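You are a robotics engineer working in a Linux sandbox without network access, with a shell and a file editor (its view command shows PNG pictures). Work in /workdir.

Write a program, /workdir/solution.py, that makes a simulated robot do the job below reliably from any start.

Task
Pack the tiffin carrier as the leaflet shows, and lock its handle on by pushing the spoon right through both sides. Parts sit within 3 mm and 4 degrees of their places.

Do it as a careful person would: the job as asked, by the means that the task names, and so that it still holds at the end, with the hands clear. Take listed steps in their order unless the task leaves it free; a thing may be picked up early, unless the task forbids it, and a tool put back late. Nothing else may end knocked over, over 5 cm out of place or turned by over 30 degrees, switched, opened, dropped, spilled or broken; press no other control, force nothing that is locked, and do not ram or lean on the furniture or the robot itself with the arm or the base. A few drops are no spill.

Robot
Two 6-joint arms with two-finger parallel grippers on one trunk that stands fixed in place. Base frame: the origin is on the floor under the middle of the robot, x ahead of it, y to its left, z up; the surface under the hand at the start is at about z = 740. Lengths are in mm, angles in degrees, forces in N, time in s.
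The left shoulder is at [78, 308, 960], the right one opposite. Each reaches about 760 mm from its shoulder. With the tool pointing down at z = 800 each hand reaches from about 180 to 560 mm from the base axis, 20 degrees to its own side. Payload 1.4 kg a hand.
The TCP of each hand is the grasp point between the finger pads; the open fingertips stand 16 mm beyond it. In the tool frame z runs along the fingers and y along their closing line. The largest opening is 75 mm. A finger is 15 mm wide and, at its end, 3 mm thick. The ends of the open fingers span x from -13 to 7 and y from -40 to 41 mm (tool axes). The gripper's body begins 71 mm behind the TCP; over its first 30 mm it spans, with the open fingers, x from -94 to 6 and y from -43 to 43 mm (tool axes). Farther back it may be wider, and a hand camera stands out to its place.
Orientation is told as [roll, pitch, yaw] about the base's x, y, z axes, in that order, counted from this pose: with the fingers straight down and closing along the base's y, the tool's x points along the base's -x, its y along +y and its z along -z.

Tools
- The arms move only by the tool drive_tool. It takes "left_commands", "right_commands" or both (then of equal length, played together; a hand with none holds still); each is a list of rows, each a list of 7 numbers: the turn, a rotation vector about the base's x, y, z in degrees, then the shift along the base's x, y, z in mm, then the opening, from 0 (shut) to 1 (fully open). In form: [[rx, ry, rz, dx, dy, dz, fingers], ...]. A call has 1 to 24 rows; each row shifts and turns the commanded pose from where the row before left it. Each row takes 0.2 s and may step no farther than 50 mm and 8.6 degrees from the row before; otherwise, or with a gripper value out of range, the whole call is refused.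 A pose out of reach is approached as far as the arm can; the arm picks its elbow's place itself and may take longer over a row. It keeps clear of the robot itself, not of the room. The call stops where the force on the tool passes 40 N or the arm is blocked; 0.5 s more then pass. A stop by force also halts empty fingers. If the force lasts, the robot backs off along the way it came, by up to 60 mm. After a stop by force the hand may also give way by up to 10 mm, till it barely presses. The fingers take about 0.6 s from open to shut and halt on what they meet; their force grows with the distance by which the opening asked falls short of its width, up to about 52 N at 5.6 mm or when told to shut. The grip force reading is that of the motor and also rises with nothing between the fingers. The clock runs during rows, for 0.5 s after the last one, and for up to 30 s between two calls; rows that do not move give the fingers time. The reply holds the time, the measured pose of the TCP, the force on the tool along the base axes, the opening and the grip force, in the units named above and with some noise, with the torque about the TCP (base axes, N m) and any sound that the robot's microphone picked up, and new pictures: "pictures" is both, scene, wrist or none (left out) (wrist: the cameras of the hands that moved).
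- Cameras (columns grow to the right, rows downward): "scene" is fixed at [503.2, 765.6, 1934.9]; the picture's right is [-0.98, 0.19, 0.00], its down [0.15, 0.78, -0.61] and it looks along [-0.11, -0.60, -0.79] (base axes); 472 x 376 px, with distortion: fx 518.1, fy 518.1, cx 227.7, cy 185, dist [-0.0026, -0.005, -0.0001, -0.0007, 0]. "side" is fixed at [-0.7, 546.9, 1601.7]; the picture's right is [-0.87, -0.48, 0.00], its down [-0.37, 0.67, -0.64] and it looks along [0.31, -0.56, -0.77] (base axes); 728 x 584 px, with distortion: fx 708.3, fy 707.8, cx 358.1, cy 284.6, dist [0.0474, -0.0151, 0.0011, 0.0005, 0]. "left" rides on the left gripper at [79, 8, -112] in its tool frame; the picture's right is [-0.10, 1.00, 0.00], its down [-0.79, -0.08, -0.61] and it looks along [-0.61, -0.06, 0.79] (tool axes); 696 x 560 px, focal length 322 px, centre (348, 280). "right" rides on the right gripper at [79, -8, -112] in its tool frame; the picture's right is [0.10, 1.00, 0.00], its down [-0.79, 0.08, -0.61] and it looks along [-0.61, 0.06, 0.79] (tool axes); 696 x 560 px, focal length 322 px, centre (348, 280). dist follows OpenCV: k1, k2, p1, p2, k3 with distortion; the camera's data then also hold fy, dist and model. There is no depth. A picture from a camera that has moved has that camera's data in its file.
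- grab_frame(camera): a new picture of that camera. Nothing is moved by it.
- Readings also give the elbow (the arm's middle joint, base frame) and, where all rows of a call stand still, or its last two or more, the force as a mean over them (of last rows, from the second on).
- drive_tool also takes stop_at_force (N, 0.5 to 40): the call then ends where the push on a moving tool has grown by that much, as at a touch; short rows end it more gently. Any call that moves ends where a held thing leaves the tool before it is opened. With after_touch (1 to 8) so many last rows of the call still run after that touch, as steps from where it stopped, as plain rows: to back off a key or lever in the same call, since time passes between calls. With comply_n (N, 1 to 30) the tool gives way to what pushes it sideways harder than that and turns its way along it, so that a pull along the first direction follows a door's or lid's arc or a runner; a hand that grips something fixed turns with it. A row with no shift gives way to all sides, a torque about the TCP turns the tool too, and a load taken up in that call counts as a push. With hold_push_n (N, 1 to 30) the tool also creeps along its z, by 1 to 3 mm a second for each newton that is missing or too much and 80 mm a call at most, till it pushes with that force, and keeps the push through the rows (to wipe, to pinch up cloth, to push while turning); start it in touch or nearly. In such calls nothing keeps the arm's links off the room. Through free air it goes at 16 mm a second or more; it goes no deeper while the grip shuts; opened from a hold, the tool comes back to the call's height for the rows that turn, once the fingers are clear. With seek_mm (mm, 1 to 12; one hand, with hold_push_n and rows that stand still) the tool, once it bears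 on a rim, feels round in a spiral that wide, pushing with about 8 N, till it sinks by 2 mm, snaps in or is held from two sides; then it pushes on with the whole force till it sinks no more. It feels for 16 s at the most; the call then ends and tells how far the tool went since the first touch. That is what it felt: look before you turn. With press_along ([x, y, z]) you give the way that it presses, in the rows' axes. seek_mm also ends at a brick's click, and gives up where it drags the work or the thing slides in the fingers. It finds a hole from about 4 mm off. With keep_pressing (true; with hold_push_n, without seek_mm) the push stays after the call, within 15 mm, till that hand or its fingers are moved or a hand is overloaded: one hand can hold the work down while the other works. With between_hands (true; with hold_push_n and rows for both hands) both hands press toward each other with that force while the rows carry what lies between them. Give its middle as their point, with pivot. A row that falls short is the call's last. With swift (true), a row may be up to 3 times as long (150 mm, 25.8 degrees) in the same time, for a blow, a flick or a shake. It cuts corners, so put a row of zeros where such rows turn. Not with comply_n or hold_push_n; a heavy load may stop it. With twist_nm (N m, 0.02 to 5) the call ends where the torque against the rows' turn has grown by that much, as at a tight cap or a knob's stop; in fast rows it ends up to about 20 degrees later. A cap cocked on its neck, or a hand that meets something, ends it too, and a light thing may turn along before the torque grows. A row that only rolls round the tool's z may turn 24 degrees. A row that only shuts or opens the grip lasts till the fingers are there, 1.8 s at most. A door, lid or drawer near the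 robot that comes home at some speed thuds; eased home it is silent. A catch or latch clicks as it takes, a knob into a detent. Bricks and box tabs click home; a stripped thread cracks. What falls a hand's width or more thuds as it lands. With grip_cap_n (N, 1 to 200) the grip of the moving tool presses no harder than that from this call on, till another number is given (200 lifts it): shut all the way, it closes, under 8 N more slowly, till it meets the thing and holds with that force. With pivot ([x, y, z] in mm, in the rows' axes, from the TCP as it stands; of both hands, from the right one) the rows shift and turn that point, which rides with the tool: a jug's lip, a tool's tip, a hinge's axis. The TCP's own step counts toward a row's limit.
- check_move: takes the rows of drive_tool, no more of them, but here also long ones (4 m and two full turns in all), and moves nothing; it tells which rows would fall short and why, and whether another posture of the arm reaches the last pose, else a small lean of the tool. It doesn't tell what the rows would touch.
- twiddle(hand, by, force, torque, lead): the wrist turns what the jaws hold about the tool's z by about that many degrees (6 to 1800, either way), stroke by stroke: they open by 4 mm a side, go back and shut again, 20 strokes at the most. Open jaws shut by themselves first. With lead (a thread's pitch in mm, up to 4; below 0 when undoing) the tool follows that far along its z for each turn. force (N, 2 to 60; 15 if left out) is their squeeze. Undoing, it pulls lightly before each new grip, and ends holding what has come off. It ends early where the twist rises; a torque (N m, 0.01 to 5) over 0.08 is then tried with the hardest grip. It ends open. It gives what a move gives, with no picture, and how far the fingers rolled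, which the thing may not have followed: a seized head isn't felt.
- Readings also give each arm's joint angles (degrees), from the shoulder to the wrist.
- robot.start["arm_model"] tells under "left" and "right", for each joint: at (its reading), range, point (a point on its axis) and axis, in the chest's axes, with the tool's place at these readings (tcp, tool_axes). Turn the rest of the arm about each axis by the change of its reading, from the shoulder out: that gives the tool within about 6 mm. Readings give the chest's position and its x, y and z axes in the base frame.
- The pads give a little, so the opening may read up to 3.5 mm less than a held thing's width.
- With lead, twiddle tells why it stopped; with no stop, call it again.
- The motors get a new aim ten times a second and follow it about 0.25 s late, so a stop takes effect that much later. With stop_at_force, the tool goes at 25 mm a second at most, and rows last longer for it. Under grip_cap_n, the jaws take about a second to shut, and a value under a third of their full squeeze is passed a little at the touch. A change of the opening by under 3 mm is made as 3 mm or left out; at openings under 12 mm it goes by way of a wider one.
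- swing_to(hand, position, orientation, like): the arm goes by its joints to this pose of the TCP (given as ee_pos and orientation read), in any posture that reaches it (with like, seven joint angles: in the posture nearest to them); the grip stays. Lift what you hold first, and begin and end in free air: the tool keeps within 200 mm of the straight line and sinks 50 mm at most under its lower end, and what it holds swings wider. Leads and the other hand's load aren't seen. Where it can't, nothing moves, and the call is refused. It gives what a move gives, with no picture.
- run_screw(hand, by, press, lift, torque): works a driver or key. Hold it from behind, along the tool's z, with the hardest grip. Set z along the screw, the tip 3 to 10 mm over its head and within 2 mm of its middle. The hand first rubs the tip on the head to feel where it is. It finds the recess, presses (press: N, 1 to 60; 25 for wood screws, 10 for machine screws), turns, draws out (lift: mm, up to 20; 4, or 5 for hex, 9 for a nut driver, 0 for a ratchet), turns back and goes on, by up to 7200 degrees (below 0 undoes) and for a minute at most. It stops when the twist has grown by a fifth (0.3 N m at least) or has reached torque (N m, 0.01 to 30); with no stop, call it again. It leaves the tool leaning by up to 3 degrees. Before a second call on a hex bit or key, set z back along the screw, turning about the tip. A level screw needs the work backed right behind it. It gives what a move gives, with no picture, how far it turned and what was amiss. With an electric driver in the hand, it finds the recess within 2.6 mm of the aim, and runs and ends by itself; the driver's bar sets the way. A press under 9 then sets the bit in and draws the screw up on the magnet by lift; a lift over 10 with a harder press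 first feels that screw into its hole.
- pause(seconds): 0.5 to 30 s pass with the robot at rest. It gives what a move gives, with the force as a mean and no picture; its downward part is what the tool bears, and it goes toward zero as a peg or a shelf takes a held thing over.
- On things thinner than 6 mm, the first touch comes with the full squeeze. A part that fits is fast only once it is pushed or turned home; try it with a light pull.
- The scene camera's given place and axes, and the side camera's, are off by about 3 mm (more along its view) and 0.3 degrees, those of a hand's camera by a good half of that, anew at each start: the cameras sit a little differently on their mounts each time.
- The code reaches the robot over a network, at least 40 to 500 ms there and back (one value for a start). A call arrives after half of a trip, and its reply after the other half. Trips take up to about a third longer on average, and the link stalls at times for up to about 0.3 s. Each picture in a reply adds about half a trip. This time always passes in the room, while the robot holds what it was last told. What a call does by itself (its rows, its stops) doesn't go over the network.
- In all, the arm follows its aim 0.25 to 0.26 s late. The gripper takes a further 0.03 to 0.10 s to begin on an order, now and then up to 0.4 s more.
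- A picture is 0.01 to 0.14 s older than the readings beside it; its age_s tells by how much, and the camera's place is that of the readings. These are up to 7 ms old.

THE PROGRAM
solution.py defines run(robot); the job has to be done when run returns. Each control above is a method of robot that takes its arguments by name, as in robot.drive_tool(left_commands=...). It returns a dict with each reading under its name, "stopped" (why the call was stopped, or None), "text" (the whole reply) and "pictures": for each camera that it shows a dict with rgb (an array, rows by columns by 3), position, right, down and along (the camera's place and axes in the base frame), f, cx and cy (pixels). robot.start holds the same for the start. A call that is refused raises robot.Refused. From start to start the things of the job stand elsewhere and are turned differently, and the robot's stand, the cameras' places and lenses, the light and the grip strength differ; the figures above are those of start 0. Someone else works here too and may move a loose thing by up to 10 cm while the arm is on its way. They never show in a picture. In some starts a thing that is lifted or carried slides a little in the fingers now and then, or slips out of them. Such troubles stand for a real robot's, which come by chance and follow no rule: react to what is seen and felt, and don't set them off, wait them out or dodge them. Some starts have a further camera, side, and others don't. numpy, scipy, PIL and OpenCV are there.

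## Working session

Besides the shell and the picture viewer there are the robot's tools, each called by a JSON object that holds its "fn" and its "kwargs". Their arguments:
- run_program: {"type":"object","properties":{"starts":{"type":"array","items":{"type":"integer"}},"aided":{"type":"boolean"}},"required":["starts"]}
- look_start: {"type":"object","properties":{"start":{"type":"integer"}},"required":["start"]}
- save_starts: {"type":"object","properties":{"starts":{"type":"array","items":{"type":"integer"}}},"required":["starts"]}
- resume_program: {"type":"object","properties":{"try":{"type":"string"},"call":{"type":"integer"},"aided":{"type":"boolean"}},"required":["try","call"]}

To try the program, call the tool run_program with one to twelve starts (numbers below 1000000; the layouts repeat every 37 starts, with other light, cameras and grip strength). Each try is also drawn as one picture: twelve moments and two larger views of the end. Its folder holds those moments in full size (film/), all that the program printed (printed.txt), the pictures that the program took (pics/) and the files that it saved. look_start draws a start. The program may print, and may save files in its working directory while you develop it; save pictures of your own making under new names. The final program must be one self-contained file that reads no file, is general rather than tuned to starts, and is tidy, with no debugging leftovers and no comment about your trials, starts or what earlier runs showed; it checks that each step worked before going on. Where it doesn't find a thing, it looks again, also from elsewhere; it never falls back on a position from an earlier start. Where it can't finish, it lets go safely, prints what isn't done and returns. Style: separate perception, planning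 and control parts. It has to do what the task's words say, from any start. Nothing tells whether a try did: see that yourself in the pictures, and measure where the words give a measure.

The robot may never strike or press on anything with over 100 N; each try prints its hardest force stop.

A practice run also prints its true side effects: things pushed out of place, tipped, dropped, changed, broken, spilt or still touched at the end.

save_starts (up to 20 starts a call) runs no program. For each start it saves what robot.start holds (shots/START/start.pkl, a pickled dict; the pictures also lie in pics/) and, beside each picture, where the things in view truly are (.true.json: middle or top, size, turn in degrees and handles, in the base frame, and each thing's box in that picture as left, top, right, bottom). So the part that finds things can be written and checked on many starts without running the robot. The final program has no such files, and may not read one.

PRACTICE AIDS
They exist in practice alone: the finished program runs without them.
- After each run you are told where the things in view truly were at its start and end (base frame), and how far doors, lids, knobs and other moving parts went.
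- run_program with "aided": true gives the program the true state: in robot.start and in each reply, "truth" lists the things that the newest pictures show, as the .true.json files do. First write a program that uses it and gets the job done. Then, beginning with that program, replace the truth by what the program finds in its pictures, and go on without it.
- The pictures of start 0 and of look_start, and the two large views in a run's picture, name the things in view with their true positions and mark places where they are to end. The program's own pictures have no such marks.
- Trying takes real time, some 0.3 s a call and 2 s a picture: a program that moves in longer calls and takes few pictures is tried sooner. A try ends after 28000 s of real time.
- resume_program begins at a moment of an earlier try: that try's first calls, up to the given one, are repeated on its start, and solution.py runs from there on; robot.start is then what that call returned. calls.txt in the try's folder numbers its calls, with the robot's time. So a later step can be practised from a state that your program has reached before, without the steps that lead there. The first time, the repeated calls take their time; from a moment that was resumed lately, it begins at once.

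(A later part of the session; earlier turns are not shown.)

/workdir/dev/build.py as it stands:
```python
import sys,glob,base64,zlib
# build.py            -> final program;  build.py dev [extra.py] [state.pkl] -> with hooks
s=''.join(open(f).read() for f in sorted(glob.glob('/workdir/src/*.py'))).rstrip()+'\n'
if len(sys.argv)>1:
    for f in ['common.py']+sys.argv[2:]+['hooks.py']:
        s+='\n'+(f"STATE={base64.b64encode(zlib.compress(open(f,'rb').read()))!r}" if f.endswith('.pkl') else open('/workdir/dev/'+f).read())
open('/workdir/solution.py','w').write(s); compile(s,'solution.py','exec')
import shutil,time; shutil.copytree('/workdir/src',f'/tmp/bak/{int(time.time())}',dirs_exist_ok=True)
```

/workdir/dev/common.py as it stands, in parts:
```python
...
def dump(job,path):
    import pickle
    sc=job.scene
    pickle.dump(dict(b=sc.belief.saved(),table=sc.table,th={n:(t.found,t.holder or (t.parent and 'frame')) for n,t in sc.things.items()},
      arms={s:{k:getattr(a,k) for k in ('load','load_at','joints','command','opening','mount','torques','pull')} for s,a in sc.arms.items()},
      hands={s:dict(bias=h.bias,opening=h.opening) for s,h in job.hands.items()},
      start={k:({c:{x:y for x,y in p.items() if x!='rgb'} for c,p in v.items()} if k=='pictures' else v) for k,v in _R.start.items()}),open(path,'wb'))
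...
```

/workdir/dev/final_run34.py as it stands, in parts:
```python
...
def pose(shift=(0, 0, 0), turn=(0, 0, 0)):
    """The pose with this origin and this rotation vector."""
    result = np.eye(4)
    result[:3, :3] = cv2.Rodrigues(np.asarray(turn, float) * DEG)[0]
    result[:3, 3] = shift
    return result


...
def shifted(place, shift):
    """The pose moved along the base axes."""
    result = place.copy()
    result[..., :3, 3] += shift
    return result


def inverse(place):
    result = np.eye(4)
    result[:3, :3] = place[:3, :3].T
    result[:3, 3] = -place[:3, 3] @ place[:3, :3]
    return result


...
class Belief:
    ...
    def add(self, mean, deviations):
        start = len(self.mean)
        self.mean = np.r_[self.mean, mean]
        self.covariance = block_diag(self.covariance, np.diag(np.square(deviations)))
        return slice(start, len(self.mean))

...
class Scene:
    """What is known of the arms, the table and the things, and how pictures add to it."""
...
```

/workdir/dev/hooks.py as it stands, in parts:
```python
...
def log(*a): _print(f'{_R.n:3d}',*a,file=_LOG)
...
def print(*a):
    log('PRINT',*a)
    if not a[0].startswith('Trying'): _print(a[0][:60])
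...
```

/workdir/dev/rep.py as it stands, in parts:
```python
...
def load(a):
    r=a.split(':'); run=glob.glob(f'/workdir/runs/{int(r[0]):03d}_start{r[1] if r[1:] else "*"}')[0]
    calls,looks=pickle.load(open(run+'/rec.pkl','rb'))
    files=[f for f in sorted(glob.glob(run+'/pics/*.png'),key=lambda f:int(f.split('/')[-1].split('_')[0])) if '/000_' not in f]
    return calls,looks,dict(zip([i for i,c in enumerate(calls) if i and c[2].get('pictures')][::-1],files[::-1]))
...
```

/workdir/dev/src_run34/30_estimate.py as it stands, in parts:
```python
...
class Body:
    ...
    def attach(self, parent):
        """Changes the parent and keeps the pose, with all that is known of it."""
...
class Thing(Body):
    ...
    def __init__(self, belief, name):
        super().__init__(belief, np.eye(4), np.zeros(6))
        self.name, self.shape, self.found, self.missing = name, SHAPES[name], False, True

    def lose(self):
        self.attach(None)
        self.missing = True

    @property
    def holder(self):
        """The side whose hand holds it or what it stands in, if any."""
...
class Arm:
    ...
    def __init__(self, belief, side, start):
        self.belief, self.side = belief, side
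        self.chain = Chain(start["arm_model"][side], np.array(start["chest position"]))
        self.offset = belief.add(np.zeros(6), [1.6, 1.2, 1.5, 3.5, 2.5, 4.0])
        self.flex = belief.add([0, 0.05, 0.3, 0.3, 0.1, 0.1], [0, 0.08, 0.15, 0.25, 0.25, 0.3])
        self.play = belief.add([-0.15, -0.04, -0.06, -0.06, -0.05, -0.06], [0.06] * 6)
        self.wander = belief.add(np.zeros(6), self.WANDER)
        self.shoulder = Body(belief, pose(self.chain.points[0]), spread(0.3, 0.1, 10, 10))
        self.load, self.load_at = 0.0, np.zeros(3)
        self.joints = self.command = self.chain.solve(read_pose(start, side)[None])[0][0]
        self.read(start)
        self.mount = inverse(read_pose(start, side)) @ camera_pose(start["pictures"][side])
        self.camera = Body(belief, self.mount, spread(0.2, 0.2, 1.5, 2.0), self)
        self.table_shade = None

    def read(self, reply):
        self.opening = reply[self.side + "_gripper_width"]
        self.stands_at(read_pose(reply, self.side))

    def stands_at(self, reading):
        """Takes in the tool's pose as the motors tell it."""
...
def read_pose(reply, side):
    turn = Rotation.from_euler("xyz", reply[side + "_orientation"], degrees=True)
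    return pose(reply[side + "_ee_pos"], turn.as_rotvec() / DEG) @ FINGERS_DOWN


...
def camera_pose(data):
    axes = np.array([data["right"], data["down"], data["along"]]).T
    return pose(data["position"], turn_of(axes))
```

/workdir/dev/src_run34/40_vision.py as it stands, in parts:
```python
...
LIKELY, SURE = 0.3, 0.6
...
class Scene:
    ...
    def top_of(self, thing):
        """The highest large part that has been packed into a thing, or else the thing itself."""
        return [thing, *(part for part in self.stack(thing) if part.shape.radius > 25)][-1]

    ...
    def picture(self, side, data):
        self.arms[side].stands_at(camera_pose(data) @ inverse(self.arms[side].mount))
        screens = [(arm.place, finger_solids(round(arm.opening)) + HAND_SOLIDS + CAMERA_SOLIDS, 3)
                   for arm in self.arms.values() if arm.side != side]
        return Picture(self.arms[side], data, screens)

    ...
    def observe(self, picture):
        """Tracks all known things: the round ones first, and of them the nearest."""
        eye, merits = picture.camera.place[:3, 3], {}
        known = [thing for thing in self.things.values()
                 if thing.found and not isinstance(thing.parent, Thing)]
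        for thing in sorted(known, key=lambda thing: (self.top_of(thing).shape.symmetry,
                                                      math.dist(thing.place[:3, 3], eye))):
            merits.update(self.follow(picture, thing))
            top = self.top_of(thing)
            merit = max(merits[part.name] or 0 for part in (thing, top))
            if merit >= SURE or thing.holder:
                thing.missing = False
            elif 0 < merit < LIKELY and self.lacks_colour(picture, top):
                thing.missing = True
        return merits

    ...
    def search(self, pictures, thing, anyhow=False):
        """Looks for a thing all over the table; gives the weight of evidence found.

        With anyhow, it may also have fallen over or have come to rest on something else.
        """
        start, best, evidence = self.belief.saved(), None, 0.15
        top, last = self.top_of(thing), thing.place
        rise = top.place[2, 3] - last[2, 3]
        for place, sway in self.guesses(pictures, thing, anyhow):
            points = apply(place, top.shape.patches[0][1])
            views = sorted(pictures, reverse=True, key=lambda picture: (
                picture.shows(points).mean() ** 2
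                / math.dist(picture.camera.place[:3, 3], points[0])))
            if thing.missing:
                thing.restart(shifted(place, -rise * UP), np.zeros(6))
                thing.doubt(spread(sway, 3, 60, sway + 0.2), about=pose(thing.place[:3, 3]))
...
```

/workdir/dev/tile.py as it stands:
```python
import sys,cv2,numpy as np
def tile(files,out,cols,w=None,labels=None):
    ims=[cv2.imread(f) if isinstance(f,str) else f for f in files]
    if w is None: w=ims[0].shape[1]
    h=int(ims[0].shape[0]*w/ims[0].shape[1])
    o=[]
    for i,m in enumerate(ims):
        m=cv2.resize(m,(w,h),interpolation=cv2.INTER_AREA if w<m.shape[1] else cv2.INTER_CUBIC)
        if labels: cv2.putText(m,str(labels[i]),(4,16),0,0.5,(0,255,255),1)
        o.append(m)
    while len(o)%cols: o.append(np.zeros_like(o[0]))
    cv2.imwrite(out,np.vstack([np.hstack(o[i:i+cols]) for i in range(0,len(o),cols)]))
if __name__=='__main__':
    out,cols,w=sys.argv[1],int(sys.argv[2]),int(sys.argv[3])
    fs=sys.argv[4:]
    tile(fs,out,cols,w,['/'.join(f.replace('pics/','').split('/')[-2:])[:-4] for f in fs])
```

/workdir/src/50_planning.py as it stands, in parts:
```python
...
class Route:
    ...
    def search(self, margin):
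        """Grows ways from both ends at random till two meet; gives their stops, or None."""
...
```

```bash
cd /workdir && python3 - <<'E'
p='src/30_estimate.py'; s=open(p).read()
def r(a,b):
    global s
    assert s.count(a)==1,a; s=s.replace(a,b)
r('''        self.load, self.load_at = 0.0, np.zeros(3)
''','''        self.load, self.load_at = 0.0, np.zeros(3)
        # How far the pictures' readings lie from the moves': shifts in tool and in base axes.
        self.mismatch = np.zeros((2, 3))
''')
r('''        self.stands_at(read_pose(reply, self.side))

''','''        self.reading = read_pose(reply, self.side)
        self.stands_at(self.matched_reading())

    def matched_reading(self):
        return shifted(self.reading @ pose(self.mismatch[0]), self.mismatch[1])

    def read_picture(self, data):
        """Takes in the pose that a picture tells, and brings the moves' readings into line."""
        reading = camera_pose(data) @ inverse(self.mount)
        miss = (reading - self.matched_reading())[:3, 3].clip(-0.7, 0.7)
        self.mismatch += 0.1 * np.array([miss @ reading[:3, :3], miss])
        self.stands_at(reading)

''')
open(p,'w').write(s)
p='src/40_vision.py'; s=open(p).read()
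r("        self.arms[side].stands_at(camera_pose(data) @ inverse(self.arms[side].mount))\n","        self.arms[side].read_picture(data)\n")
open(p,'w').write(s)
E
awk 'length>100' src/*.py; cat > solution.py <<'E'
def run(robot):
    print([l for l in robot.start["text"].split("\n") if not l.startswith(("left","chest"))], robot.start["stopped"])
E
```

```text
(no output)
```

{"fn": "resume_program", "kwargs": {"try": "034_start175", "call": 489}}

```text
start 175: the program ran to its end; ended at 1113 s after 0 calls; force stops 0; side effects: none; picture: runs/041_start175/film.png
truly, at the start (base frame, mm): tiffin frame middle [418.0, -100.0, 846.0], turned -93.0 degrees; rice tin middle [287.0, 131.0, 762.0], turned 74.0 degrees; spinach tin middle [253.0, -217.0, 762.0], turned -87.0 degrees; bean tin middle [466.0, 54.0, 762.0], turned 20.0 degrees; empty tin middle [401.0, -275.0, 762.0], turned -85.0 degrees; curd cup middle [240.0, -352.0, 753.0], turned 68.0 degrees; pickle cup middle [539.0, -362.0, 753.0], turned -96.0 degrees; tiffin lid middle [207.0, -35.0, 753.0], turned 118.0 degrees; tiffin handle middle [500.0, 166.0, 774.0], turned -173.0 degrees; locking spoon middle [536.0, -229.0, 760.0], turned -89.0 degrees; spoon rest middle [536.0, -217.0, 750.0], turned -89.0 degrees; tiffin leaflet middle [681.0, -115.0, 873.0], turned -91.0 degrees
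truly, at the end (base frame, mm): tiffin frame middle [418.0, -96.0, 846.0], turned -94.0 degrees; rice tin middle [417.0, -96.0, 770.0], turned 99.0 degrees; spinach tin middle [416.0, -96.0, 809.0], turned 90.0 degrees; bean tin middle [416.0, -95.0, 848.0], turned 14.0 degrees; empty tin middle [415.0, -95.0, 887.0], turned -62.0 degrees; curd cup middle [416.0, -72.0, 885.0], turned 30.0 degrees; pickle cup middle [414.0, -119.0, 885.0], turned 100.0 degrees; tiffin lid middle [419.0, -95.0, 919.0], turned -103.0 degrees; tiffin handle middle [500.0, 166.0, 774.0], turned -173.0 degrees; locking spoon middle [536.0, -229.0, 760.0], turned -89.0 degrees; spoon rest middle [536.0, -217.0, 750.0], turned -89.0 degrees; tiffin leaflet middle [681.0, -115.0, 873.0], turned -91.0 degrees
['time: 1112.8', 'right_ee_pos: [410.6, -84.9, 944.3]', 'right_orientation: [2.2, -27.6, -0.6]', 'right_contact_force: [0.5, -0.1, 0.6]', 'right_mean force: [0.84, 0.82, 0.9]', 'right_torque: [-0.05, -0.01, -0.02]', 'right_gripper_width: 34.8', 'right_grasp_force: 0.0', 'right_joint angles: [33.8, 16.6, 0.0, 94.9, 44.0, 103.3, 30.9]', 'right_elbow: [139.2, -247.0, 1213.0]', "right hand out of reach, approached as far as the arm can: row 1 (row 1: the arm can't take that pose from this posture; short by 0.0 mm and 4.0 degrees)", "right joints allow a turn about the tool's z of: [80.0, -150.0]"] None
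```

```bash
cd /workdir && sed -i "s/'mount','torques','pull')/'mount','torques','pull','mismatch','reading','table_shade')/" dev/common.py && python3 dev/build.py dev && python3 - <<'E'
import pickle,glob
for f in sorted(glob.glob('/workdir/src/*.py')): exec(open(f).read())
calls,_=pickle.load(open('/workdir/runs/040_start175/rec.pkl','rb'))
sc=Scene(calls[0][2]); a=sc.arms['right']
for k,kw,d in calls[1:]:
    if k=='drive_tool' and 'right_commands' in kw: a.read(d)
    if k=='grab_frame' and 'right' in d['pictures']: a.read_picture(d['pictures']['right'])
print(a.mismatch.round(2))
E
```

```text
[[-0.94  0.1  -0.02]
 [-0.88 -0.01  0.05]]
```

{"fn": "run_program", "kwargs": {"starts": [175,161,187,188,189,190,191,192,193,194,195,196]}}

```text
start 175: the program ran to its end; ended at 965 s after 454 calls; force stops 0; side effects: none; picture: runs/042_start175/film.png
truly, at the start (base frame, mm): tiffin frame middle [418.0, -100.0, 846.0], turned -93.0 degrees; rice tin middle [287.0, 131.0, 762.0], turned 74.0 degrees; spinach tin middle [253.0, -217.0, 762.0], turned -87.0 degrees; bean tin middle [466.0, 54.0, 762.0], turned 20.0 degrees; empty tin middle [401.0, -275.0, 762.0], turned -85.0 degrees; curd cup middle [240.0, -352.0, 753.0], turned 68.0 degrees; pickle cup middle [539.0, -362.0, 753.0], turned -96.0 degrees; tiffin lid middle [207.0, -35.0, 753.0], turned 118.0 degrees; tiffin handle middle [500.0, 166.0, 774.0], turned -173.0 degrees; locking spoon middle [536.0, -229.0, 760.0], turned -89.0 degrees; spoon rest middle [536.0, -217.0, 750.0], turned -89.0 degrees; tiffin leaflet middle [681.0, -115.0, 873.0], turned -91.0 degrees
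truly, at the end (base frame, mm): tiffin frame middle [418.0, -99.0, 846.0], turned -93.0 degrees; rice tin middle [418.0, -99.0, 770.0], turned 101.0 degrees; spinach tin middle [418.0, -100.0, 809.0], turned 91.0 degrees; bean tin middle [418.0, -100.0, 848.0], turned 25.0 degrees; empty tin middle [418.0, -99.0, 887.0], turned -63.0 degrees; curd cup middle [419.0, -74.0, 885.0], turned -174.0 degrees; pickle cup middle [416.0, -124.0, 885.0], turned -99.0 degrees; tiffin lid middle [418.0, -98.0, 917.0], turned -100.0 degrees; tiffin handle middle [418.0, -98.0, 954.0], turned 87.0 degrees; locking spoon middle [417.0, -116.0, 931.0], turned -92.0 degrees; spoon rest middle [536.0, -217.0, 750.0], turned -89.0 degrees
The carrier is packed and its handle is locked on.

start 161: the program ran to its end; ended at 1114 s after 513 calls; force stops 0; side effects: none; picture: runs/042_start161/film.png
truly, at the start (base frame, mm): tiffin frame middle [411.0, -29.0, 846.0], turned 164.0 degrees; rice tin middle [252.0, 247.0, 762.0], turned -9.0 degrees; spinach tin middle [444.0, -325.0, 762.0], turned -152.0 degrees; bean tin middle [401.0, 180.0, 762.0], turned -100.0 degrees; empty tin middle [384.0, -179.0, 762.0], turned -91.0 degrees; curd cup middle [232.0, -37.0, 753.0], turned -32.0 degrees; pickle cup middle [311.0, -279.0, 753.0], turned -144.0 degrees; tiffin lid middle [242.0, 110.0, 753.0], turned -97.0 degrees; tiffin handle middle [576.0, 234.0, 774.0], turned 22.0 degrees; locking spoon middle [523.0, -113.0, 760.0], turned -86.0 degrees; spoon rest middle [522.0, -100.0, 750.0], turned -86.0 degrees; tiffin leaflet middle [667.0, -64.0, 873.0], turned -92.0 degrees
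truly, at the end (base frame, mm): tiffin frame middle [394.0, -28.0, 846.0], turned -116.0 degrees; rice tin middle [393.0, -28.0, 770.0], turned 5.0 degrees; spinach tin middle [394.0, -28.0, 809.0], turned -98.0 degrees; bean tin middle [394.0, -28.0, 848.0], turned 174.0 degrees; empty tin middle [394.0, -27.0, 887.0], turned -110.0 degrees; curd cup middle [403.0, -7.0, 885.0], turned -16.0 degrees; pickle cup middle [383.0, -47.0, 885.0], turned -80.0 degrees; tiffin lid middle [394.0, -26.0, 917.0], turned -148.0 degrees; tiffin handle middle [394.0, -27.0, 954.0], turned 64.0 degrees; locking spoon middle [386.0, -43.0, 931.0], turned -116.0 degrees; spoon rest middle [522.0, -100.0, 750.0], turned -86.0 degrees
The carrier is packed and its handle is locked on.

start 187: the program ran to its end; ended at 1050 s after 481 calls; force stops 0; side effects: none; picture: runs/042_start187/film.png
truly, at the start (base frame, mm): tiffin frame middle [467.0, -58.0, 846.0], turned -92.0 degrees; rice tin middle [337.0, 154.0, 762.0], turned 116.0 degrees; spinach tin middle [316.0, -274.0, 762.0], turned -73.0 degrees; bean tin middle [514.0, 109.0, 762.0], turned 34.0 degrees; empty tin middle [461.0, -263.0, 762.0], turned -86.0 degrees; curd cup middle [568.0, -331.0, 753.0], turned -63.0 degrees; pickle cup middle [473.0, -405.0, 753.0], turned -38.0 degrees; tiffin lid middle [316.0, -19.0, 753.0], turned -92.0 degrees; tiffin handle middle [533.0, 218.0, 774.0], turned -179.0 degrees; locking spoon middle [563.0, -182.0, 760.0], turned -89.0 degrees; spoon rest middle [562.0, -170.0, 750.0], turned -89.0 degrees; tiffin leaflet middle [715.0, -143.0, 873.0], turned -91.0 degrees
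truly, at the end (base frame, mm): tiffin frame middle [450.0, -126.0, 846.0], turned -131.0 degrees; rice tin middle [451.0, -126.0, 770.0], turned 20.0 degrees; spinach tin middle [450.0, -126.0, 809.0], turned 57.0 degrees; bean tin middle [450.0, -126.0, 848.0], turned -3.0 degrees; empty tin middle [450.0, -126.0, 887.0], turned -47.0 degrees; pickle cup middle [433.0, -145.0, 885.0], turned 93.0 degrees; tiffin lid middle [451.0, -127.0, 917.0], turned -123.0 degrees; tiffin handle middle [451.0, -126.0, 954.0], turned -131.0 degrees; locking spoon middle [439.0, -137.0, 931.0], turned -132.0 degrees; spoon rest middle [562.0, -170.0, 750.0], turned -89.0 degrees
The carrier is packed and its handle is locked on.

start 188: the program ran to its end; ended at 892 s after 417 calls; force stops 0; side effects: none; picture: runs/042_start188/film.png
truly, at the start (base frame, mm): tiffin frame middle [403.0, -142.0, 846.0], turned -95.0 degrees; rice tin middle [295.0, 146.0, 762.0], turned -6.0 degrees; spinach tin middle [247.0, -231.0, 762.0], turned -94.0 degrees; bean tin middle [490.0, 28.0, 762.0], turned -65.0 degrees; empty tin middle [486.0, -413.0, 762.0], turned 144.0 degrees; curd cup middle [236.0, -398.0, 753.0], turned -87.0 degrees; pickle cup middle [291.0, -108.0, 753.0], turned 81.0 degrees; tiffin lid middle [275.0, 4.0, 753.0], turned -88.0 degrees; tiffin handle middle [640.0, 170.0, 774.0], turned 25.0 degrees; locking spoon middle [530.0, -217.0, 760.0], turned -100.0 degrees; spoon rest middle [532.0, -205.0, 750.0], turned -100.0 degrees
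truly, at the end (base frame, mm): tiffin frame middle [417.0, -142.0, 846.0], turned -132.0 degrees; rice tin middle [418.0, -142.0, 770.0], turned 8.0 degrees; spinach tin middle [418.0, -142.0, 809.0], turned -116.0 degrees; bean tin middle [418.0, -142.0, 848.0], turned -120.0 degrees; empty tin middle [418.0, -141.0, 887.0], turned -178.0 degrees; curd cup middle [433.0, -125.0, 885.0], turned 51.0 degrees; pickle cup middle [401.0, -160.0, 885.0], turned 19.0 degrees; tiffin lid middle [417.0, -141.0, 917.0], turned -135.0 degrees; tiffin handle middle [418.0, -141.0, 954.0], turned 48.0 degrees; locking spoon middle [406.0, -155.0, 931.0], turned -132.0 degrees; spoon rest middle [532.0, -205.0, 750.0], turned -100.0 degrees
The carrier is packed and its handle is locked on.

start 189: the program ran to its end; ended at 940 s after 465 calls; force stops 0; side effects: none; picture: runs/042_start189/film.png
truly, at the start (base frame, mm): tiffin frame middle [399.0, -22.0, 846.0], turned -89.0 degrees; rice tin middle [264.0, 231.0, 762.0], turned -70.0 degrees; spinach tin middle [260.0, -108.0, 762.0], turned -85.0 degrees; bean tin middle [505.0, 113.0, 762.0], turned -97.0 degrees; empty tin middle [425.0, -167.0, 762.0], turned -88.0 degrees; curd cup middle [219.0, -277.0, 753.0], turned -73.0 degrees; pickle cup middle [304.0, -203.0, 753.0], turned 91.0 degrees; tiffin lid middle [260.0, 84.0, 753.0], turned -78.0 degrees; tiffin handle middle [448.0, 239.0, 774.0], turned 30.0 degrees; locking spoon middle [544.0, -165.0, 760.0], turned -88.0 degrees; spoon rest middle [544.0, -153.0, 750.0], turned -88.0 degrees; tiffin leaflet middle [679.0, -41.0, 873.0], turned -91.0 degrees
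truly, at the end (base frame, mm): tiffin frame middle [399.0, -21.0, 846.0], turned -89.0 degrees; rice tin middle [400.0, -21.0, 770.0], turned -49.0 degrees; spinach tin middle [400.0, -20.0, 809.0], turned 7.0 degrees; bean tin middle [400.0, -20.0, 848.0], turned -92.0 degrees; empty tin middle [400.0, -21.0, 887.0], turned 99.0 degrees; curd cup middle [399.0, 3.0, 885.0], turned -108.0 degrees; pickle cup middle [400.0, -44.0, 885.0], turned 86.0 degrees; tiffin lid middle [399.0, -21.0, 917.0], turned -168.0 degrees; tiffin handle middle [399.0, -20.0, 954.0], turned -89.0 degrees; locking spoon middle [400.0, -37.0, 931.0], turned -89.0 degrees; spoon rest middle [544.0, -153.0, 750.0], turned -88.0 degrees
The carrier is packed and its handle is locked on.

start 190: the program ran to its end; ended at 903 s after 443 calls; force stops 0; side effects: none; picture: runs/042_start190/film.png
truly, at the start (base frame, mm): tiffin frame middle [526.0, 7.0, 846.0], turned -90.0 degrees; rice tin middle [391.0, 207.0, 762.0], turned 43.0 degrees; spinach tin middle [325.0, -139.0, 762.0], turned 176.0 degrees; bean tin middle [542.0, 154.0, 762.0], turned -88.0 degrees; empty tin middle [492.0, -156.0, 762.0], turned 129.0 degrees; curd cup middle [561.0, -333.0, 753.0], turned 152.0 degrees; pickle cup middle [365.0, -278.0, 753.0], turned -45.0 degrees; tiffin lid middle [383.0, 16.0, 753.0], turned -93.0 degrees; tiffin handle middle [568.0, 265.0, 774.0], turned -158.0 degrees; locking spoon middle [629.0, -136.0, 760.0], turned -95.0 degrees; spoon rest middle [630.0, -124.0, 750.0], turned -95.0 degrees
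truly, at the end (base frame, mm): tiffin frame middle [422.0, -26.0, 846.0], turned -116.0 degrees; rice tin middle [422.0, -26.0, 770.0], turned -32.0 degrees; spinach tin middle [422.0, -25.0, 809.0], turned 171.0 degrees; bean tin middle [422.0, -26.0, 848.0], turned -114.0 degrees; empty tin middle [422.0, -26.0, 887.0], turned -177.0 degrees; curd cup middle [432.0, -5.0, 885.0], turned -145.0 degrees; pickle cup middle [411.0, -47.0, 885.0], turned 19.0 degrees; tiffin lid middle [422.0, -26.0, 917.0], turned -110.0 degrees; tiffin handle middle [422.0, -25.0, 954.0], turned -116.0 degrees; locking spoon middle [415.0, -42.0, 931.0], turned -116.0 degrees
The carrier is packed and its handle is locked on.

start 191: the program ran to its end; ended at 847 s after 409 calls; force stops 0; side effects: none; picture: runs/042_start191/film.png
truly, at the start (base frame, mm): tiffin frame middle [462.0, -30.0, 846.0], turned -80.0 degrees; rice tin middle [321.0, 219.0, 762.0], turned -81.0 degrees; spinach tin middle [314.0, -201.0, 762.0], turned 6.0 degrees; bean tin middle [543.0, 168.0, 762.0], turned -4.0 degrees; empty tin middle [446.0, -171.0, 762.0], turned -95.0 degrees; curd cup middle [394.0, -382.0, 753.0], turned -55.0 degrees; pickle cup middle [472.0, -295.0, 753.0], turned -31.0 degrees; tiffin lid middle [311.0, 30.0, 753.0], turned 2.0 degrees; tiffin handle middle [429.0, 247.0, 774.0], turned -93.0 degrees; locking spoon middle [572.0, -119.0, 760.0], turned -86.0 degrees; spoon rest middle [571.0, -106.0, 750.0], turned -86.0 degrees
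truly, at the end (base frame, mm): tiffin frame middle [419.0, -46.0, 846.0], turned -124.0 degrees; rice tin middle [419.0, -46.0, 770.0], turned 115.0 degrees; spinach tin middle [419.0, -46.0, 809.0], turned 2.0 degrees; bean tin middle [419.0, -46.0, 848.0], turned -49.0 degrees; empty tin middle [419.0, -46.0, 887.0], turned -58.0 degrees; curd cup middle [432.0, -26.0, 885.0], turned 91.0 degrees; tiffin lid middle [419.0, -46.0, 917.0], turned -17.0 degrees; tiffin handle middle [419.0, -45.0, 954.0], turned -124.0 degrees; locking spoon middle [409.0, -61.0, 931.0], turned -124.0 degrees; spoon rest middle [571.0, -106.0, 750.0], turned -86.0 degrees
The carrier is packed and its handle is locked on.

start 192: the program ran to its end; ended at 835 s after 426 calls; force stops 0; side effects: none; picture: runs/042_start192/film.png
truly, at the start (base frame, mm): tiffin frame middle [385.0, -87.0, 846.0], turned -96.0 degrees; rice tin middle [316.0, 75.0, 762.0], turned 178.0 degrees; spinach tin middle [263.0, -282.0, 762.0], turned 165.0 degrees; bean tin middle [458.0, 53.0, 762.0], turned -5.0 degrees; empty tin middle [399.0, -232.0, 762.0], turned 93.0 degrees; curd cup middle [273.0, -397.0, 753.0], turned -171.0 degrees; pickle cup middle [443.0, -454.0, 753.0], turned -52.0 degrees; tiffin lid middle [230.0, -134.0, 753.0], turned 88.0 degrees; tiffin handle middle [565.0, 163.0, 774.0], turned -12.0 degrees; locking spoon middle [507.0, -187.0, 760.0], turned -101.0 degrees; spoon rest middle [510.0, -175.0, 750.0], turned -101.0 degrees; tiffin leaflet middle [663.0, -182.0, 873.0], turned -88.0 degrees
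truly, at the end (base frame, mm): tiffin frame middle [385.0, -88.0, 846.0], turned -96.0 degrees; rice tin middle [385.0, -87.0, 770.0], turned -148.0 degrees; spinach tin middle [386.0, -87.0, 809.0], turned -19.0 degrees; bean tin middle [386.0, -87.0, 848.0], turned -16.0 degrees; empty tin middle [386.0, -86.0, 887.0], turned 136.0 degrees; curd cup middle [389.0, -65.0, 885.0], turned 6.0 degrees; pickle cup middle [382.0, -110.0, 885.0], turned 10.0 degrees; tiffin lid middle [386.0, -86.0, 917.0], turned 42.0 degrees; tiffin handle middle [386.0, -87.0, 954.0], turned -97.0 degrees; locking spoon middle [384.0, -102.0, 931.0], turned -96.0 degrees; spoon rest middle [510.0, -175.0, 750.0], turned -101.0 degrees; tiffin leaflet middle [663.0, -182.0, 873.0], turned -88.0 degrees
The carrier is packed and its handle is locked on.

start 193: the program ran to its end; ended at 1235 s after 580 calls; force stops 0; side effects: none; picture: runs/042_start193/film.png
truly, at the start (base frame, mm): tiffin frame middle [462.0, -107.0, 846.0], turned -82.0 degrees; rice tin middle [338.0, 81.0, 762.0], turned -27.0 degrees; spinach tin middle [303.0, -326.0, 762.0], turned 82.0 degrees; bean tin middle [533.0, 37.0, 762.0], turned 100.0 degrees; empty tin middle [470.0, -263.0, 762.0], turned -14.0 degrees; curd cup middle [334.0, -436.0, 753.0], turned 87.0 degrees; pickle cup middle [583.0, -456.0, 753.0], turned -33.0 degrees; tiffin lid middle [320.0, -62.0, 753.0], turned -179.0 degrees; tiffin handle middle [507.0, 167.0, 774.0], turned 43.0 degrees; locking spoon middle [584.0, -189.0, 760.0], turned -91.0 degrees; spoon rest middle [584.0, -176.0, 750.0], turned -91.0 degrees
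truly, at the end (base frame, mm): tiffin frame middle [433.0, -135.0, 846.0], turned -133.0 degrees; rice tin middle [432.0, -135.0, 770.0], turned -3.0 degrees; spinach tin middle [432.0, -135.0, 809.0], turned 179.0 degrees; bean tin middle [432.0, -134.0, 848.0], turned 83.0 degrees; empty tin middle [433.0, -134.0, 887.0], turned 35.0 degrees; curd cup middle [448.0, -118.0, 885.0], turned -147.0 degrees; tiffin lid middle [434.0, -134.0, 917.0], turned 147.0 degrees; tiffin handle middle [433.0, -135.0, 954.0], turned 47.0 degrees; locking spoon middle [421.0, -148.0, 931.0], turned -132.0 degrees; spoon rest middle [584.0, -176.0, 750.0], turned -91.0 degrees
The carrier is packed and its handle is locked on.

start 194: the program ran to its end; ended at 834 s after 420 calls; force stops 0; side effects: none; picture: runs/042_start194/film.png
truly, at the start (base frame, mm): tiffin frame middle [417.0, -12.0, 846.0], turned -98.0 degrees; rice tin middle [277.0, 235.0, 762.0], turned 106.0 degrees; spinach tin middle [326.0, -185.0, 762.0], turned 73.0 degrees; bean tin middle [426.0, 138.0, 762.0], turned -95.0 degrees; empty tin middle [471.0, -302.0, 762.0], turned -83.0 degrees; curd cup middle [267.0, -304.0, 753.0], turned 91.0 degrees; pickle cup middle [279.0, -74.0, 753.0], turned -108.0 degrees; tiffin lid middle [264.0, 85.0, 753.0], turned -95.0 degrees; tiffin handle middle [560.0, 246.0, 774.0], turned -144.0 degrees; locking spoon middle [535.0, -121.0, 760.0], turned -90.0 degrees; spoon rest middle [535.0, -108.0, 750.0], turned -90.0 degrees; tiffin leaflet middle [681.0, -56.0, 873.0], turned -92.0 degrees
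truly, at the end (base frame, mm): tiffin frame middle [417.0, -11.0, 846.0], turned -98.0 degrees; rice tin middle [418.0, -10.0, 770.0], turned 126.0 degrees; spinach tin middle [417.0, -11.0, 809.0], turned 105.0 degrees; bean tin middle [417.0, -11.0, 848.0], turned -108.0 degrees; empty tin middle [417.0, -11.0, 887.0], turned -16.0 degrees; curd cup middle [420.0, 12.0, 885.0], turned -109.0 degrees; pickle cup middle [413.0, -34.0, 885.0], turned -126.0 degrees; tiffin lid middle [417.0, -11.0, 917.0], turned -129.0 degrees; tiffin handle middle [418.0, -12.0, 954.0], turned 82.0 degrees; locking spoon middle [415.0, -29.0, 931.0], turned -98.0 degrees; spoon rest middle [535.0, -108.0, 750.0], turned -90.0 degrees
The carrier is packed and its handle is locked on.

start 195: the program ran to its end; ended at 968 s after 499 calls; force stops 0; side effects: none; picture: runs/042_start195/film.png
truly, at the start (base frame, mm): tiffin frame middle [464.0, 2.0, 846.0], turned -87.0 degrees; rice tin middle [341.0, 243.0, 762.0], turned -90.0 degrees; spinach tin middle [276.0, -65.0, 762.0], turned 8.0 degrees; bean tin middle [485.0, 152.0, 762.0], turned -91.0 degrees; empty tin middle [394.0, -212.0, 762.0], turned 79.0 degrees; curd cup middle [279.0, -240.0, 753.0], turned 126.0 degrees; pickle cup middle [419.0, -318.0, 753.0], turned -75.0 degrees; tiffin lid middle [301.0, 97.0, 753.0], turned 87.0 degrees; tiffin handle middle [593.0, 230.0, 774.0], turned 101.0 degrees; locking spoon middle [562.0, -182.0, 760.0], turned -97.0 degrees; spoon rest middle [563.0, -170.0, 750.0], turned -97.0 degrees; tiffin leaflet middle [714.0, -87.0, 873.0], turned -89.0 degrees
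truly, at the end (base frame, mm): tiffin frame middle [401.0, -19.0, 846.0], turned -117.0 degrees; rice tin middle [401.0, -18.0, 770.0], turned 138.0 degrees; spinach tin middle [401.0, -19.0, 809.0], turned 2.0 degrees; bean tin middle [401.0, -19.0, 848.0], turned -129.0 degrees; empty tin middle [402.0, -18.0, 887.0], turned 147.0 degrees; curd cup middle [411.0, 3.0, 885.0], turned -101.0 degrees; pickle cup middle [390.0, -41.0, 885.0], turned -11.0 degrees; tiffin lid middle [402.0, -18.0, 917.0], turned 61.0 degrees; tiffin handle middle [402.0, -18.0, 954.0], turned -117.0 degrees; locking spoon middle [393.0, -35.0, 931.0], turned -117.0 degrees; spoon rest middle [563.0, -170.0, 750.0], turned -97.0 degrees
The carrier is packed and its handle is locked on.

start 196: the program ran to its end; ended at 878 s after 458 calls; force stops 0; side effects: none; picture: runs/042_start196/film.png
truly, at the start (base frame, mm): tiffin frame middle [409.0, -141.0, 846.0], turned -109.0 degrees; rice tin middle [286.0, 134.0, 762.0], turned -98.0 degrees; spinach tin middle [240.0, -192.0, 762.0], turned 141.0 degrees; bean tin middle [458.0, 147.0, 762.0], turned 91.0 degrees; empty tin middle [390.0, -303.0, 762.0], turned -98.0 degrees; curd cup middle [245.0, -326.0, 753.0], turned 97.0 degrees; pickle cup middle [488.0, -409.0, 753.0], turned -149.0 degrees; tiffin lid middle [257.0, -22.0, 753.0], turned -94.0 degrees; tiffin handle middle [521.0, -12.0, 774.0], turned -95.0 degrees; locking spoon middle [526.0, -211.0, 760.0], turned -82.0 degrees; spoon rest middle [524.0, -199.0, 750.0], turned -82.0 degrees; tiffin leaflet middle [678.0, -131.0, 873.0], turned -92.0 degrees
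truly, at the end (base frame, mm): tiffin frame middle [409.0, -141.0, 846.0], turned -109.0 degrees; rice tin middle [410.0, -141.0, 770.0], turned -77.0 degrees; spinach tin middle [410.0, -140.0, 809.0], turned -69.0 degrees; bean tin middle [410.0, -140.0, 848.0], turned 77.0 degrees; empty tin middle [410.0, -140.0, 887.0], turned -98.0 degrees; curd cup middle [418.0, -119.0, 885.0], turned -102.0 degrees; pickle cup middle [402.0, -165.0, 885.0], turned -99.0 degrees; tiffin lid middle [409.0, -140.0, 917.0], turned -159.0 degrees; tiffin handle middle [409.0, -140.0, 954.0], turned -108.0 degrees; locking spoon middle [403.0, -157.0, 931.0], turned -109.0 degrees; spoon rest middle [524.0, -199.0, 750.0], turned -82.0 degrees
The carrier is packed and its handle is locked on.
```

```bash
cd /workdir && dev/ov 42; for s in 187 191 193; do grep "SITS True.*\(pickle\|curd\)" runs/042_start$s/log.txt | cut -c1-80; done; cat > dev/cups.py <<'E'
import sys,glob,re
from tile import tile
fs=[]
for s in sys.argv[2:]:
    r=f'/workdir/runs/{sys.argv[1]}_start{s}'
    g=[int(l.split()[0]) for l in open(r+'/calls.txt') if 'grab' in l]
    p=sorted([f for f in glob.glob(r+'/pics/*.png') if '/000' not in f],key=lambda f:int(f.split('/')[-1].split('_')[0]))
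    n=int(re.search(r'(\d+) DONE curd',open(r+'/log.txt').read())[1]); fs.append(p[g.index(n)])
tile(fs,'/tmp/t.png',3,420,sys.argv[2:])
E
cd dev && python3 cups.py 042 187 191 193; cd .. && python3 dev/build.py && cp solution.py dev/final_run43.py && grep -cE "pickle\.|log\.txt|truth|open\(" solution.py
```

```text
161: 221 !pick;310 !curd;
175:  89 bean tin ?;256 !curd;
187:  18 frame ?;231 SLIP;
188: 386 !spoo;
189: 132 SLIP;269 !curd;
190: 139 bean tin ?;
191: 278 SLIP;
192: 179 !pick;237 !curd;
193:  51 SLIP; 65 rice tin ?; 75 rice tin ?; 85 rice tin ?;268 SLIP;350 !curd;
194:  18 rice tin ?;201 !pick;
195:  52 frame ?;279 !curd;472 !spoo;
196: 182 !pick;233 !curd;432 !spoo;
267 SITS True [ 0.6  0.7  0.1] pickle est [  24.6    0.7  132.1] tilt 0.0
297 SITS True [-0.9  1.0  0.2] curd c est [-24.9   1.0 132.2] tilt 0.0
203 SITS True [-0.2  1.4  0.1] pickle est [  23.8    1.4  132.1] tilt 0.0
230 SITS True [-1.5  0.6  0.2] curd c est [-25.5   0.6 132.2] tilt 0.0
311 SITS True [ 0.4  0.6  0.2] pickle est [  24.4    0.6  132.2] tilt 0.0
379 SITS True [ 0.4  0.7  0.2] curd c est [-23.6   0.7 132.2] tilt 0.0
0
```

View /tmp/t.png

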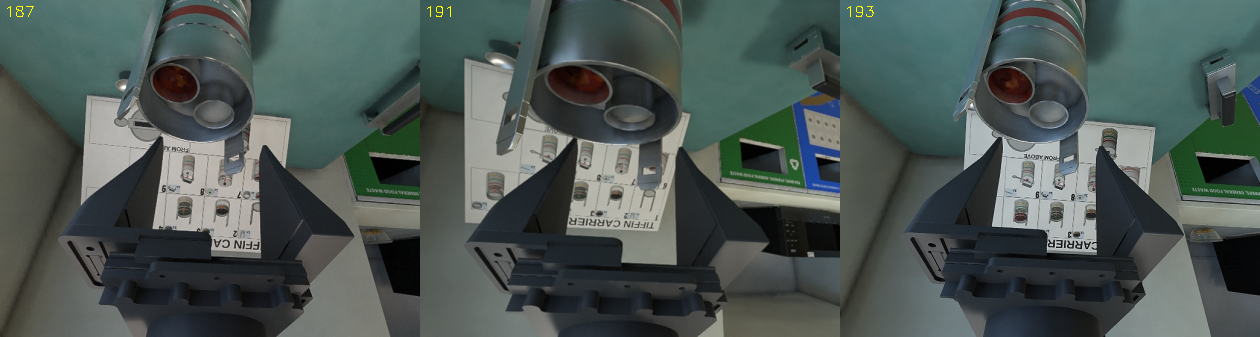

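```bash
cd /workdir && for r in 030 031 032 033 042; do echo -n "$r: "; grep -h "SITS False" runs/${r}_*/log.txt | sed -E 's/.*False \[[^]]*\] (....).*/\1/' | sort | uniq -c | tr -s ' \n' ' '; echo; done; grep -h "SITS False" runs/042_*/log.txt | cut -c5-42 | tr -s ' \n' ' '; echo; awk '$1>=48 && $1<=100' runs/042_start193/log.txt | grep -v "rattle\|slide\|ease\| est " | sed 's/  */ /g' | cut -c1-120 | grep -v "travel"
```

```text
030:  3 curd 1 lid 4 pick 6 spoo 
031:  9 curd 1 rice 3 spoo 
032:  5 curd 3 empt 1 lid 8 pick 6 spoo 
033:  3 curd 2 pick 1 rice 4 spoo 
042:  7 curd 4 pick 3 spoo 
SITS False [ 0.3 2.2 0.0] pickle est SITS False [-2.2 0.4 0.2] curd c est SITS False [-2.0 0.8 0.3] curd c est SITS False [-2.2 1.2 0.3] spoon est SITS False [-1.6 1.0 0.3] curd c est SITS False [ 1.7 0.5 0.2] pickle est SITS False [-2.1 0.6 0.3] curd c est SITS False [-3.3 -1.0 0.2] curd c est SITS False [ 1.6 0.9 0.2] pickle est SITS False [-1.7 -0.1 0.2] curd c est SITS False [-1.9 1.0 0.2] spoon est SITS False [ 2.2 -0.2 0.0] pickle est SITS False [-1.0 1.2 0.1] curd c est SITS False [-2.1 0.0 0.1] spoon est 
 48 fingers r 0 -> 3.6 52.5
 50 look r rice 84 lid 76 empt 62 pick? 35 fram 63 hand 58
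 50 PLAN rice tin right 28 direct yaw 160 tilt 10 way [ 0.0 -70.0 121.0] cpu 0.1
 51 TEXT stopped in row 5 (right hand): the held thing left the tool; the commanded pose is now the measured one
 53 PRINT Trying again: the right hand lost its hold.
 54 fingers r 75.0 -> 75.0 0.1
 57 look l rice? 54 lid 72 bean 84 spin 84 empt 58 pick? 49 hand 56 fram 64 leaf 94
 59 look l rice 60 bean 88 empt 63 hand 57 fram 61 rest 73 spoo 73 leaf 69
 61 look l rice 46 lid 70 bean 88 empt 56 spin 66 pick? 36 hand 60 fram 60 spoo 72 leaf 89
 61 search pickle cup 3 0.17 [ 596.0 -442.0 740.0] 0 None
 61 PLAN rice tin right 32 direct yaw 160 tilt 10 way [ 0.0 -70.0 121.0] cpu 0.5
 63 fingers r 21 -> 20.5 0.0
 65 look r lid 75 rice 30 empt 74 fram 70 rest 69 spoo 69
 65 PRINT Trying again: the rice tin is not where it was.
 66 fingers r 75.0 -> 74.7 0.1
 69 look l rice? 52 lid 70 bean 83 spin 90 empt 59 pick 44 hand 56 fram 63 leaf 94
 71 look l rice 63 bean 86 empt 62 hand 57 fram 62 rest 84 spoo 73 leaf 69
 71 PLAN rice tin right 32 direct yaw 160 tilt 10 way [ 0.0 -70.0 121.0] cpu 0.5
 73 fingers r 21 -> 20.9 0.0
 75 look r lid 75 rice 29 empt 70 fram 68 rest 67 spoo 69
 75 PRINT Trying again: the rice tin is not where it was.
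 76 fingers r 75.0 -> 74.7 0.0
 79 look l rice? 52 lid 69 bean 86 spin 85 empt 59 pick 46 hand 61 fram 64 leaf 95
 81 look l rice 61 bean 85 empt 63 hand 58 fram 62 rest 81 spoo 74 leaf 68
 81 PLAN rice tin right 32 direct yaw 160 tilt 10 way [ 0.0 -70.0 121.0] cpu 0.4
 83 fingers r 21 -> 20.7 0.0
 85 look r lid 75 rice 29 empt 75 fram 68 rest 64 spoo 67
 85 PRINT Trying again: the rice tin is not where it was.
 86 fingers r 75.0 -> 74.5 0.1
 89 look l rice? 50 lid 71 bean 85 spin 90 empt 59 pick 49 hand 60 fram 62 leaf 95
 91 look l rice? 60 bean 88 empt 64 hand 56 fram 62 rest 84 spoo 73 leaf 70
 93 look l rice? 55 lid 78 bean 86 empt 47 spin 51 pick 36 hand 60 fram 56 rest 70 spoo 68 leaf 87
 93 search rice tin 3 1.39 [ 339.0 19.0 744.0] 0 None
 93 PLAN rice tin right 32 direct yaw 160 tilt 10 way [ 0.0 -70.0 121.0] cpu 0.4
 95 fingers r 21 -> 21.5 0.0
 97 look r lid 51 rice 88 empt 64 bean 75 fram 69 rest 70 spoo 83
 99 look r lid 58 rice 82 bean 70 fram 69 rest 72 spoo 50
```

```bash
cd /workdir && cat > dev/cupbias.py <<'E'
import glob,re,numpy as np,collections
np.set_printoptions(precision=2,suppress=True)
R=collections.defaultdict(list); V=lambda s:np.array(s.split(),float)
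for r in sorted(glob.glob('/workdir/runs/0*_start*/log.txt')):
    n=int(r.split('/')[-2][:3])
    if n<21: continue
    seen=set(); last={}
    for l in open(r):
        m=re.search(r'(pickle|curd c) est \[(.*?)\] tilt [\d.]+( true \[(.*?)\])?',l)
        if 'fingers' in l and ' 50 ->' in l and 'cur' in last: last['held']=last['cur']
        if not m: continue
        last['cur']=V(m[2])
        s=re.search(r'SITS \w+ \[(.*?)\]',l)
        if s:
            if m[4]: R['est-true',m[1]].append((V(m[2])-V(m[4]))[:2])
            if m[1] not in seen:
                seen.add(m[1]); g='new' if n>=40 else 'old'
                R['first sit',g,m[1]].append(V(s[1])[:2]); R['sit-held',g,m[1]].append((V(m[2])-last['held'])[:2])
for k in sorted(R): v=np.array(R[k]); print(k,len(v),np.median(v,0),1.48*np.median(abs(v-np.median(v,0)),0))
E
python3 dev/cupbias.py
```

```text
('est-true', 'curd c') 39 [-1.   0.8] [0.59 0.59]
('est-true', 'pickle') 44 [-0.1  0.3] [0.52 0.74]
('first sit', 'new', 'curd c') 14 [-1.35  0.55] [0.67 0.52]
('first sit', 'new', 'pickle') 14 [0.4 0.4] [1.18 0.52]
('first sit', 'old', 'curd c') 89 [-1.1  0.4] [0.74 0.74]
('first sit', 'old', 'pickle') 93 [0.4 0.3] [1.04 0.74]
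('sit-held', 'new', 'curd c') 14 [-1.    0.55] [0.59 0.44]
('sit-held', 'new', 'pickle') 14 [0.45 0.5 ] [0.81 0.3 ]
('sit-held', 'old', 'curd c') 89 [-0.8  0.5] [0.59 0.3 ]
('sit-held', 'old', 'pickle') 93 [0.4 0.4] [0.59 0.3 ]
```

```bash
cd /workdir && python3 - <<'E'
def edit(p,*pairs):
    s=open(p).read()
    for a,b in pairs:
        assert s.count(a)==1,a; s=s.replace(a,b)
    open(p,'w').write(s)
edit('src/30_estimate.py',('''SHAPES[name], False, True

    def lose(self):
        self.attach(None)
        self.missing = True
''','''SHAPES[name], False, True
        self.losses = 0

    def lose(self):
        """Notes that a close look missed it; till it is sought anew, matches count for less."""
        self.attach(None)
        self.missing, self.losses = True, self.losses + 1
'''))
edit('src/40_vision.py',("if merit >= SURE or thing.holder:","if merit - 0.1 * thing.losses >= SURE or thing.holder:"),
("""        top, last = self.top_of(thing), thing.place
""","""        top, last, thing.losses = self.top_of(thing), thing.place, 0
"""))
E
awk 'length>100' src/*.py; python3 dev/build.py && cp solution.py dev/final_run43.py && grep -cE "pickle\.|log\.txt|truth|open\(" solution.py; diff <(cat dev/src_run34/*.py) <(cat src/*.py) | grep -c '^[<>]'
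```

```text
0
29
```

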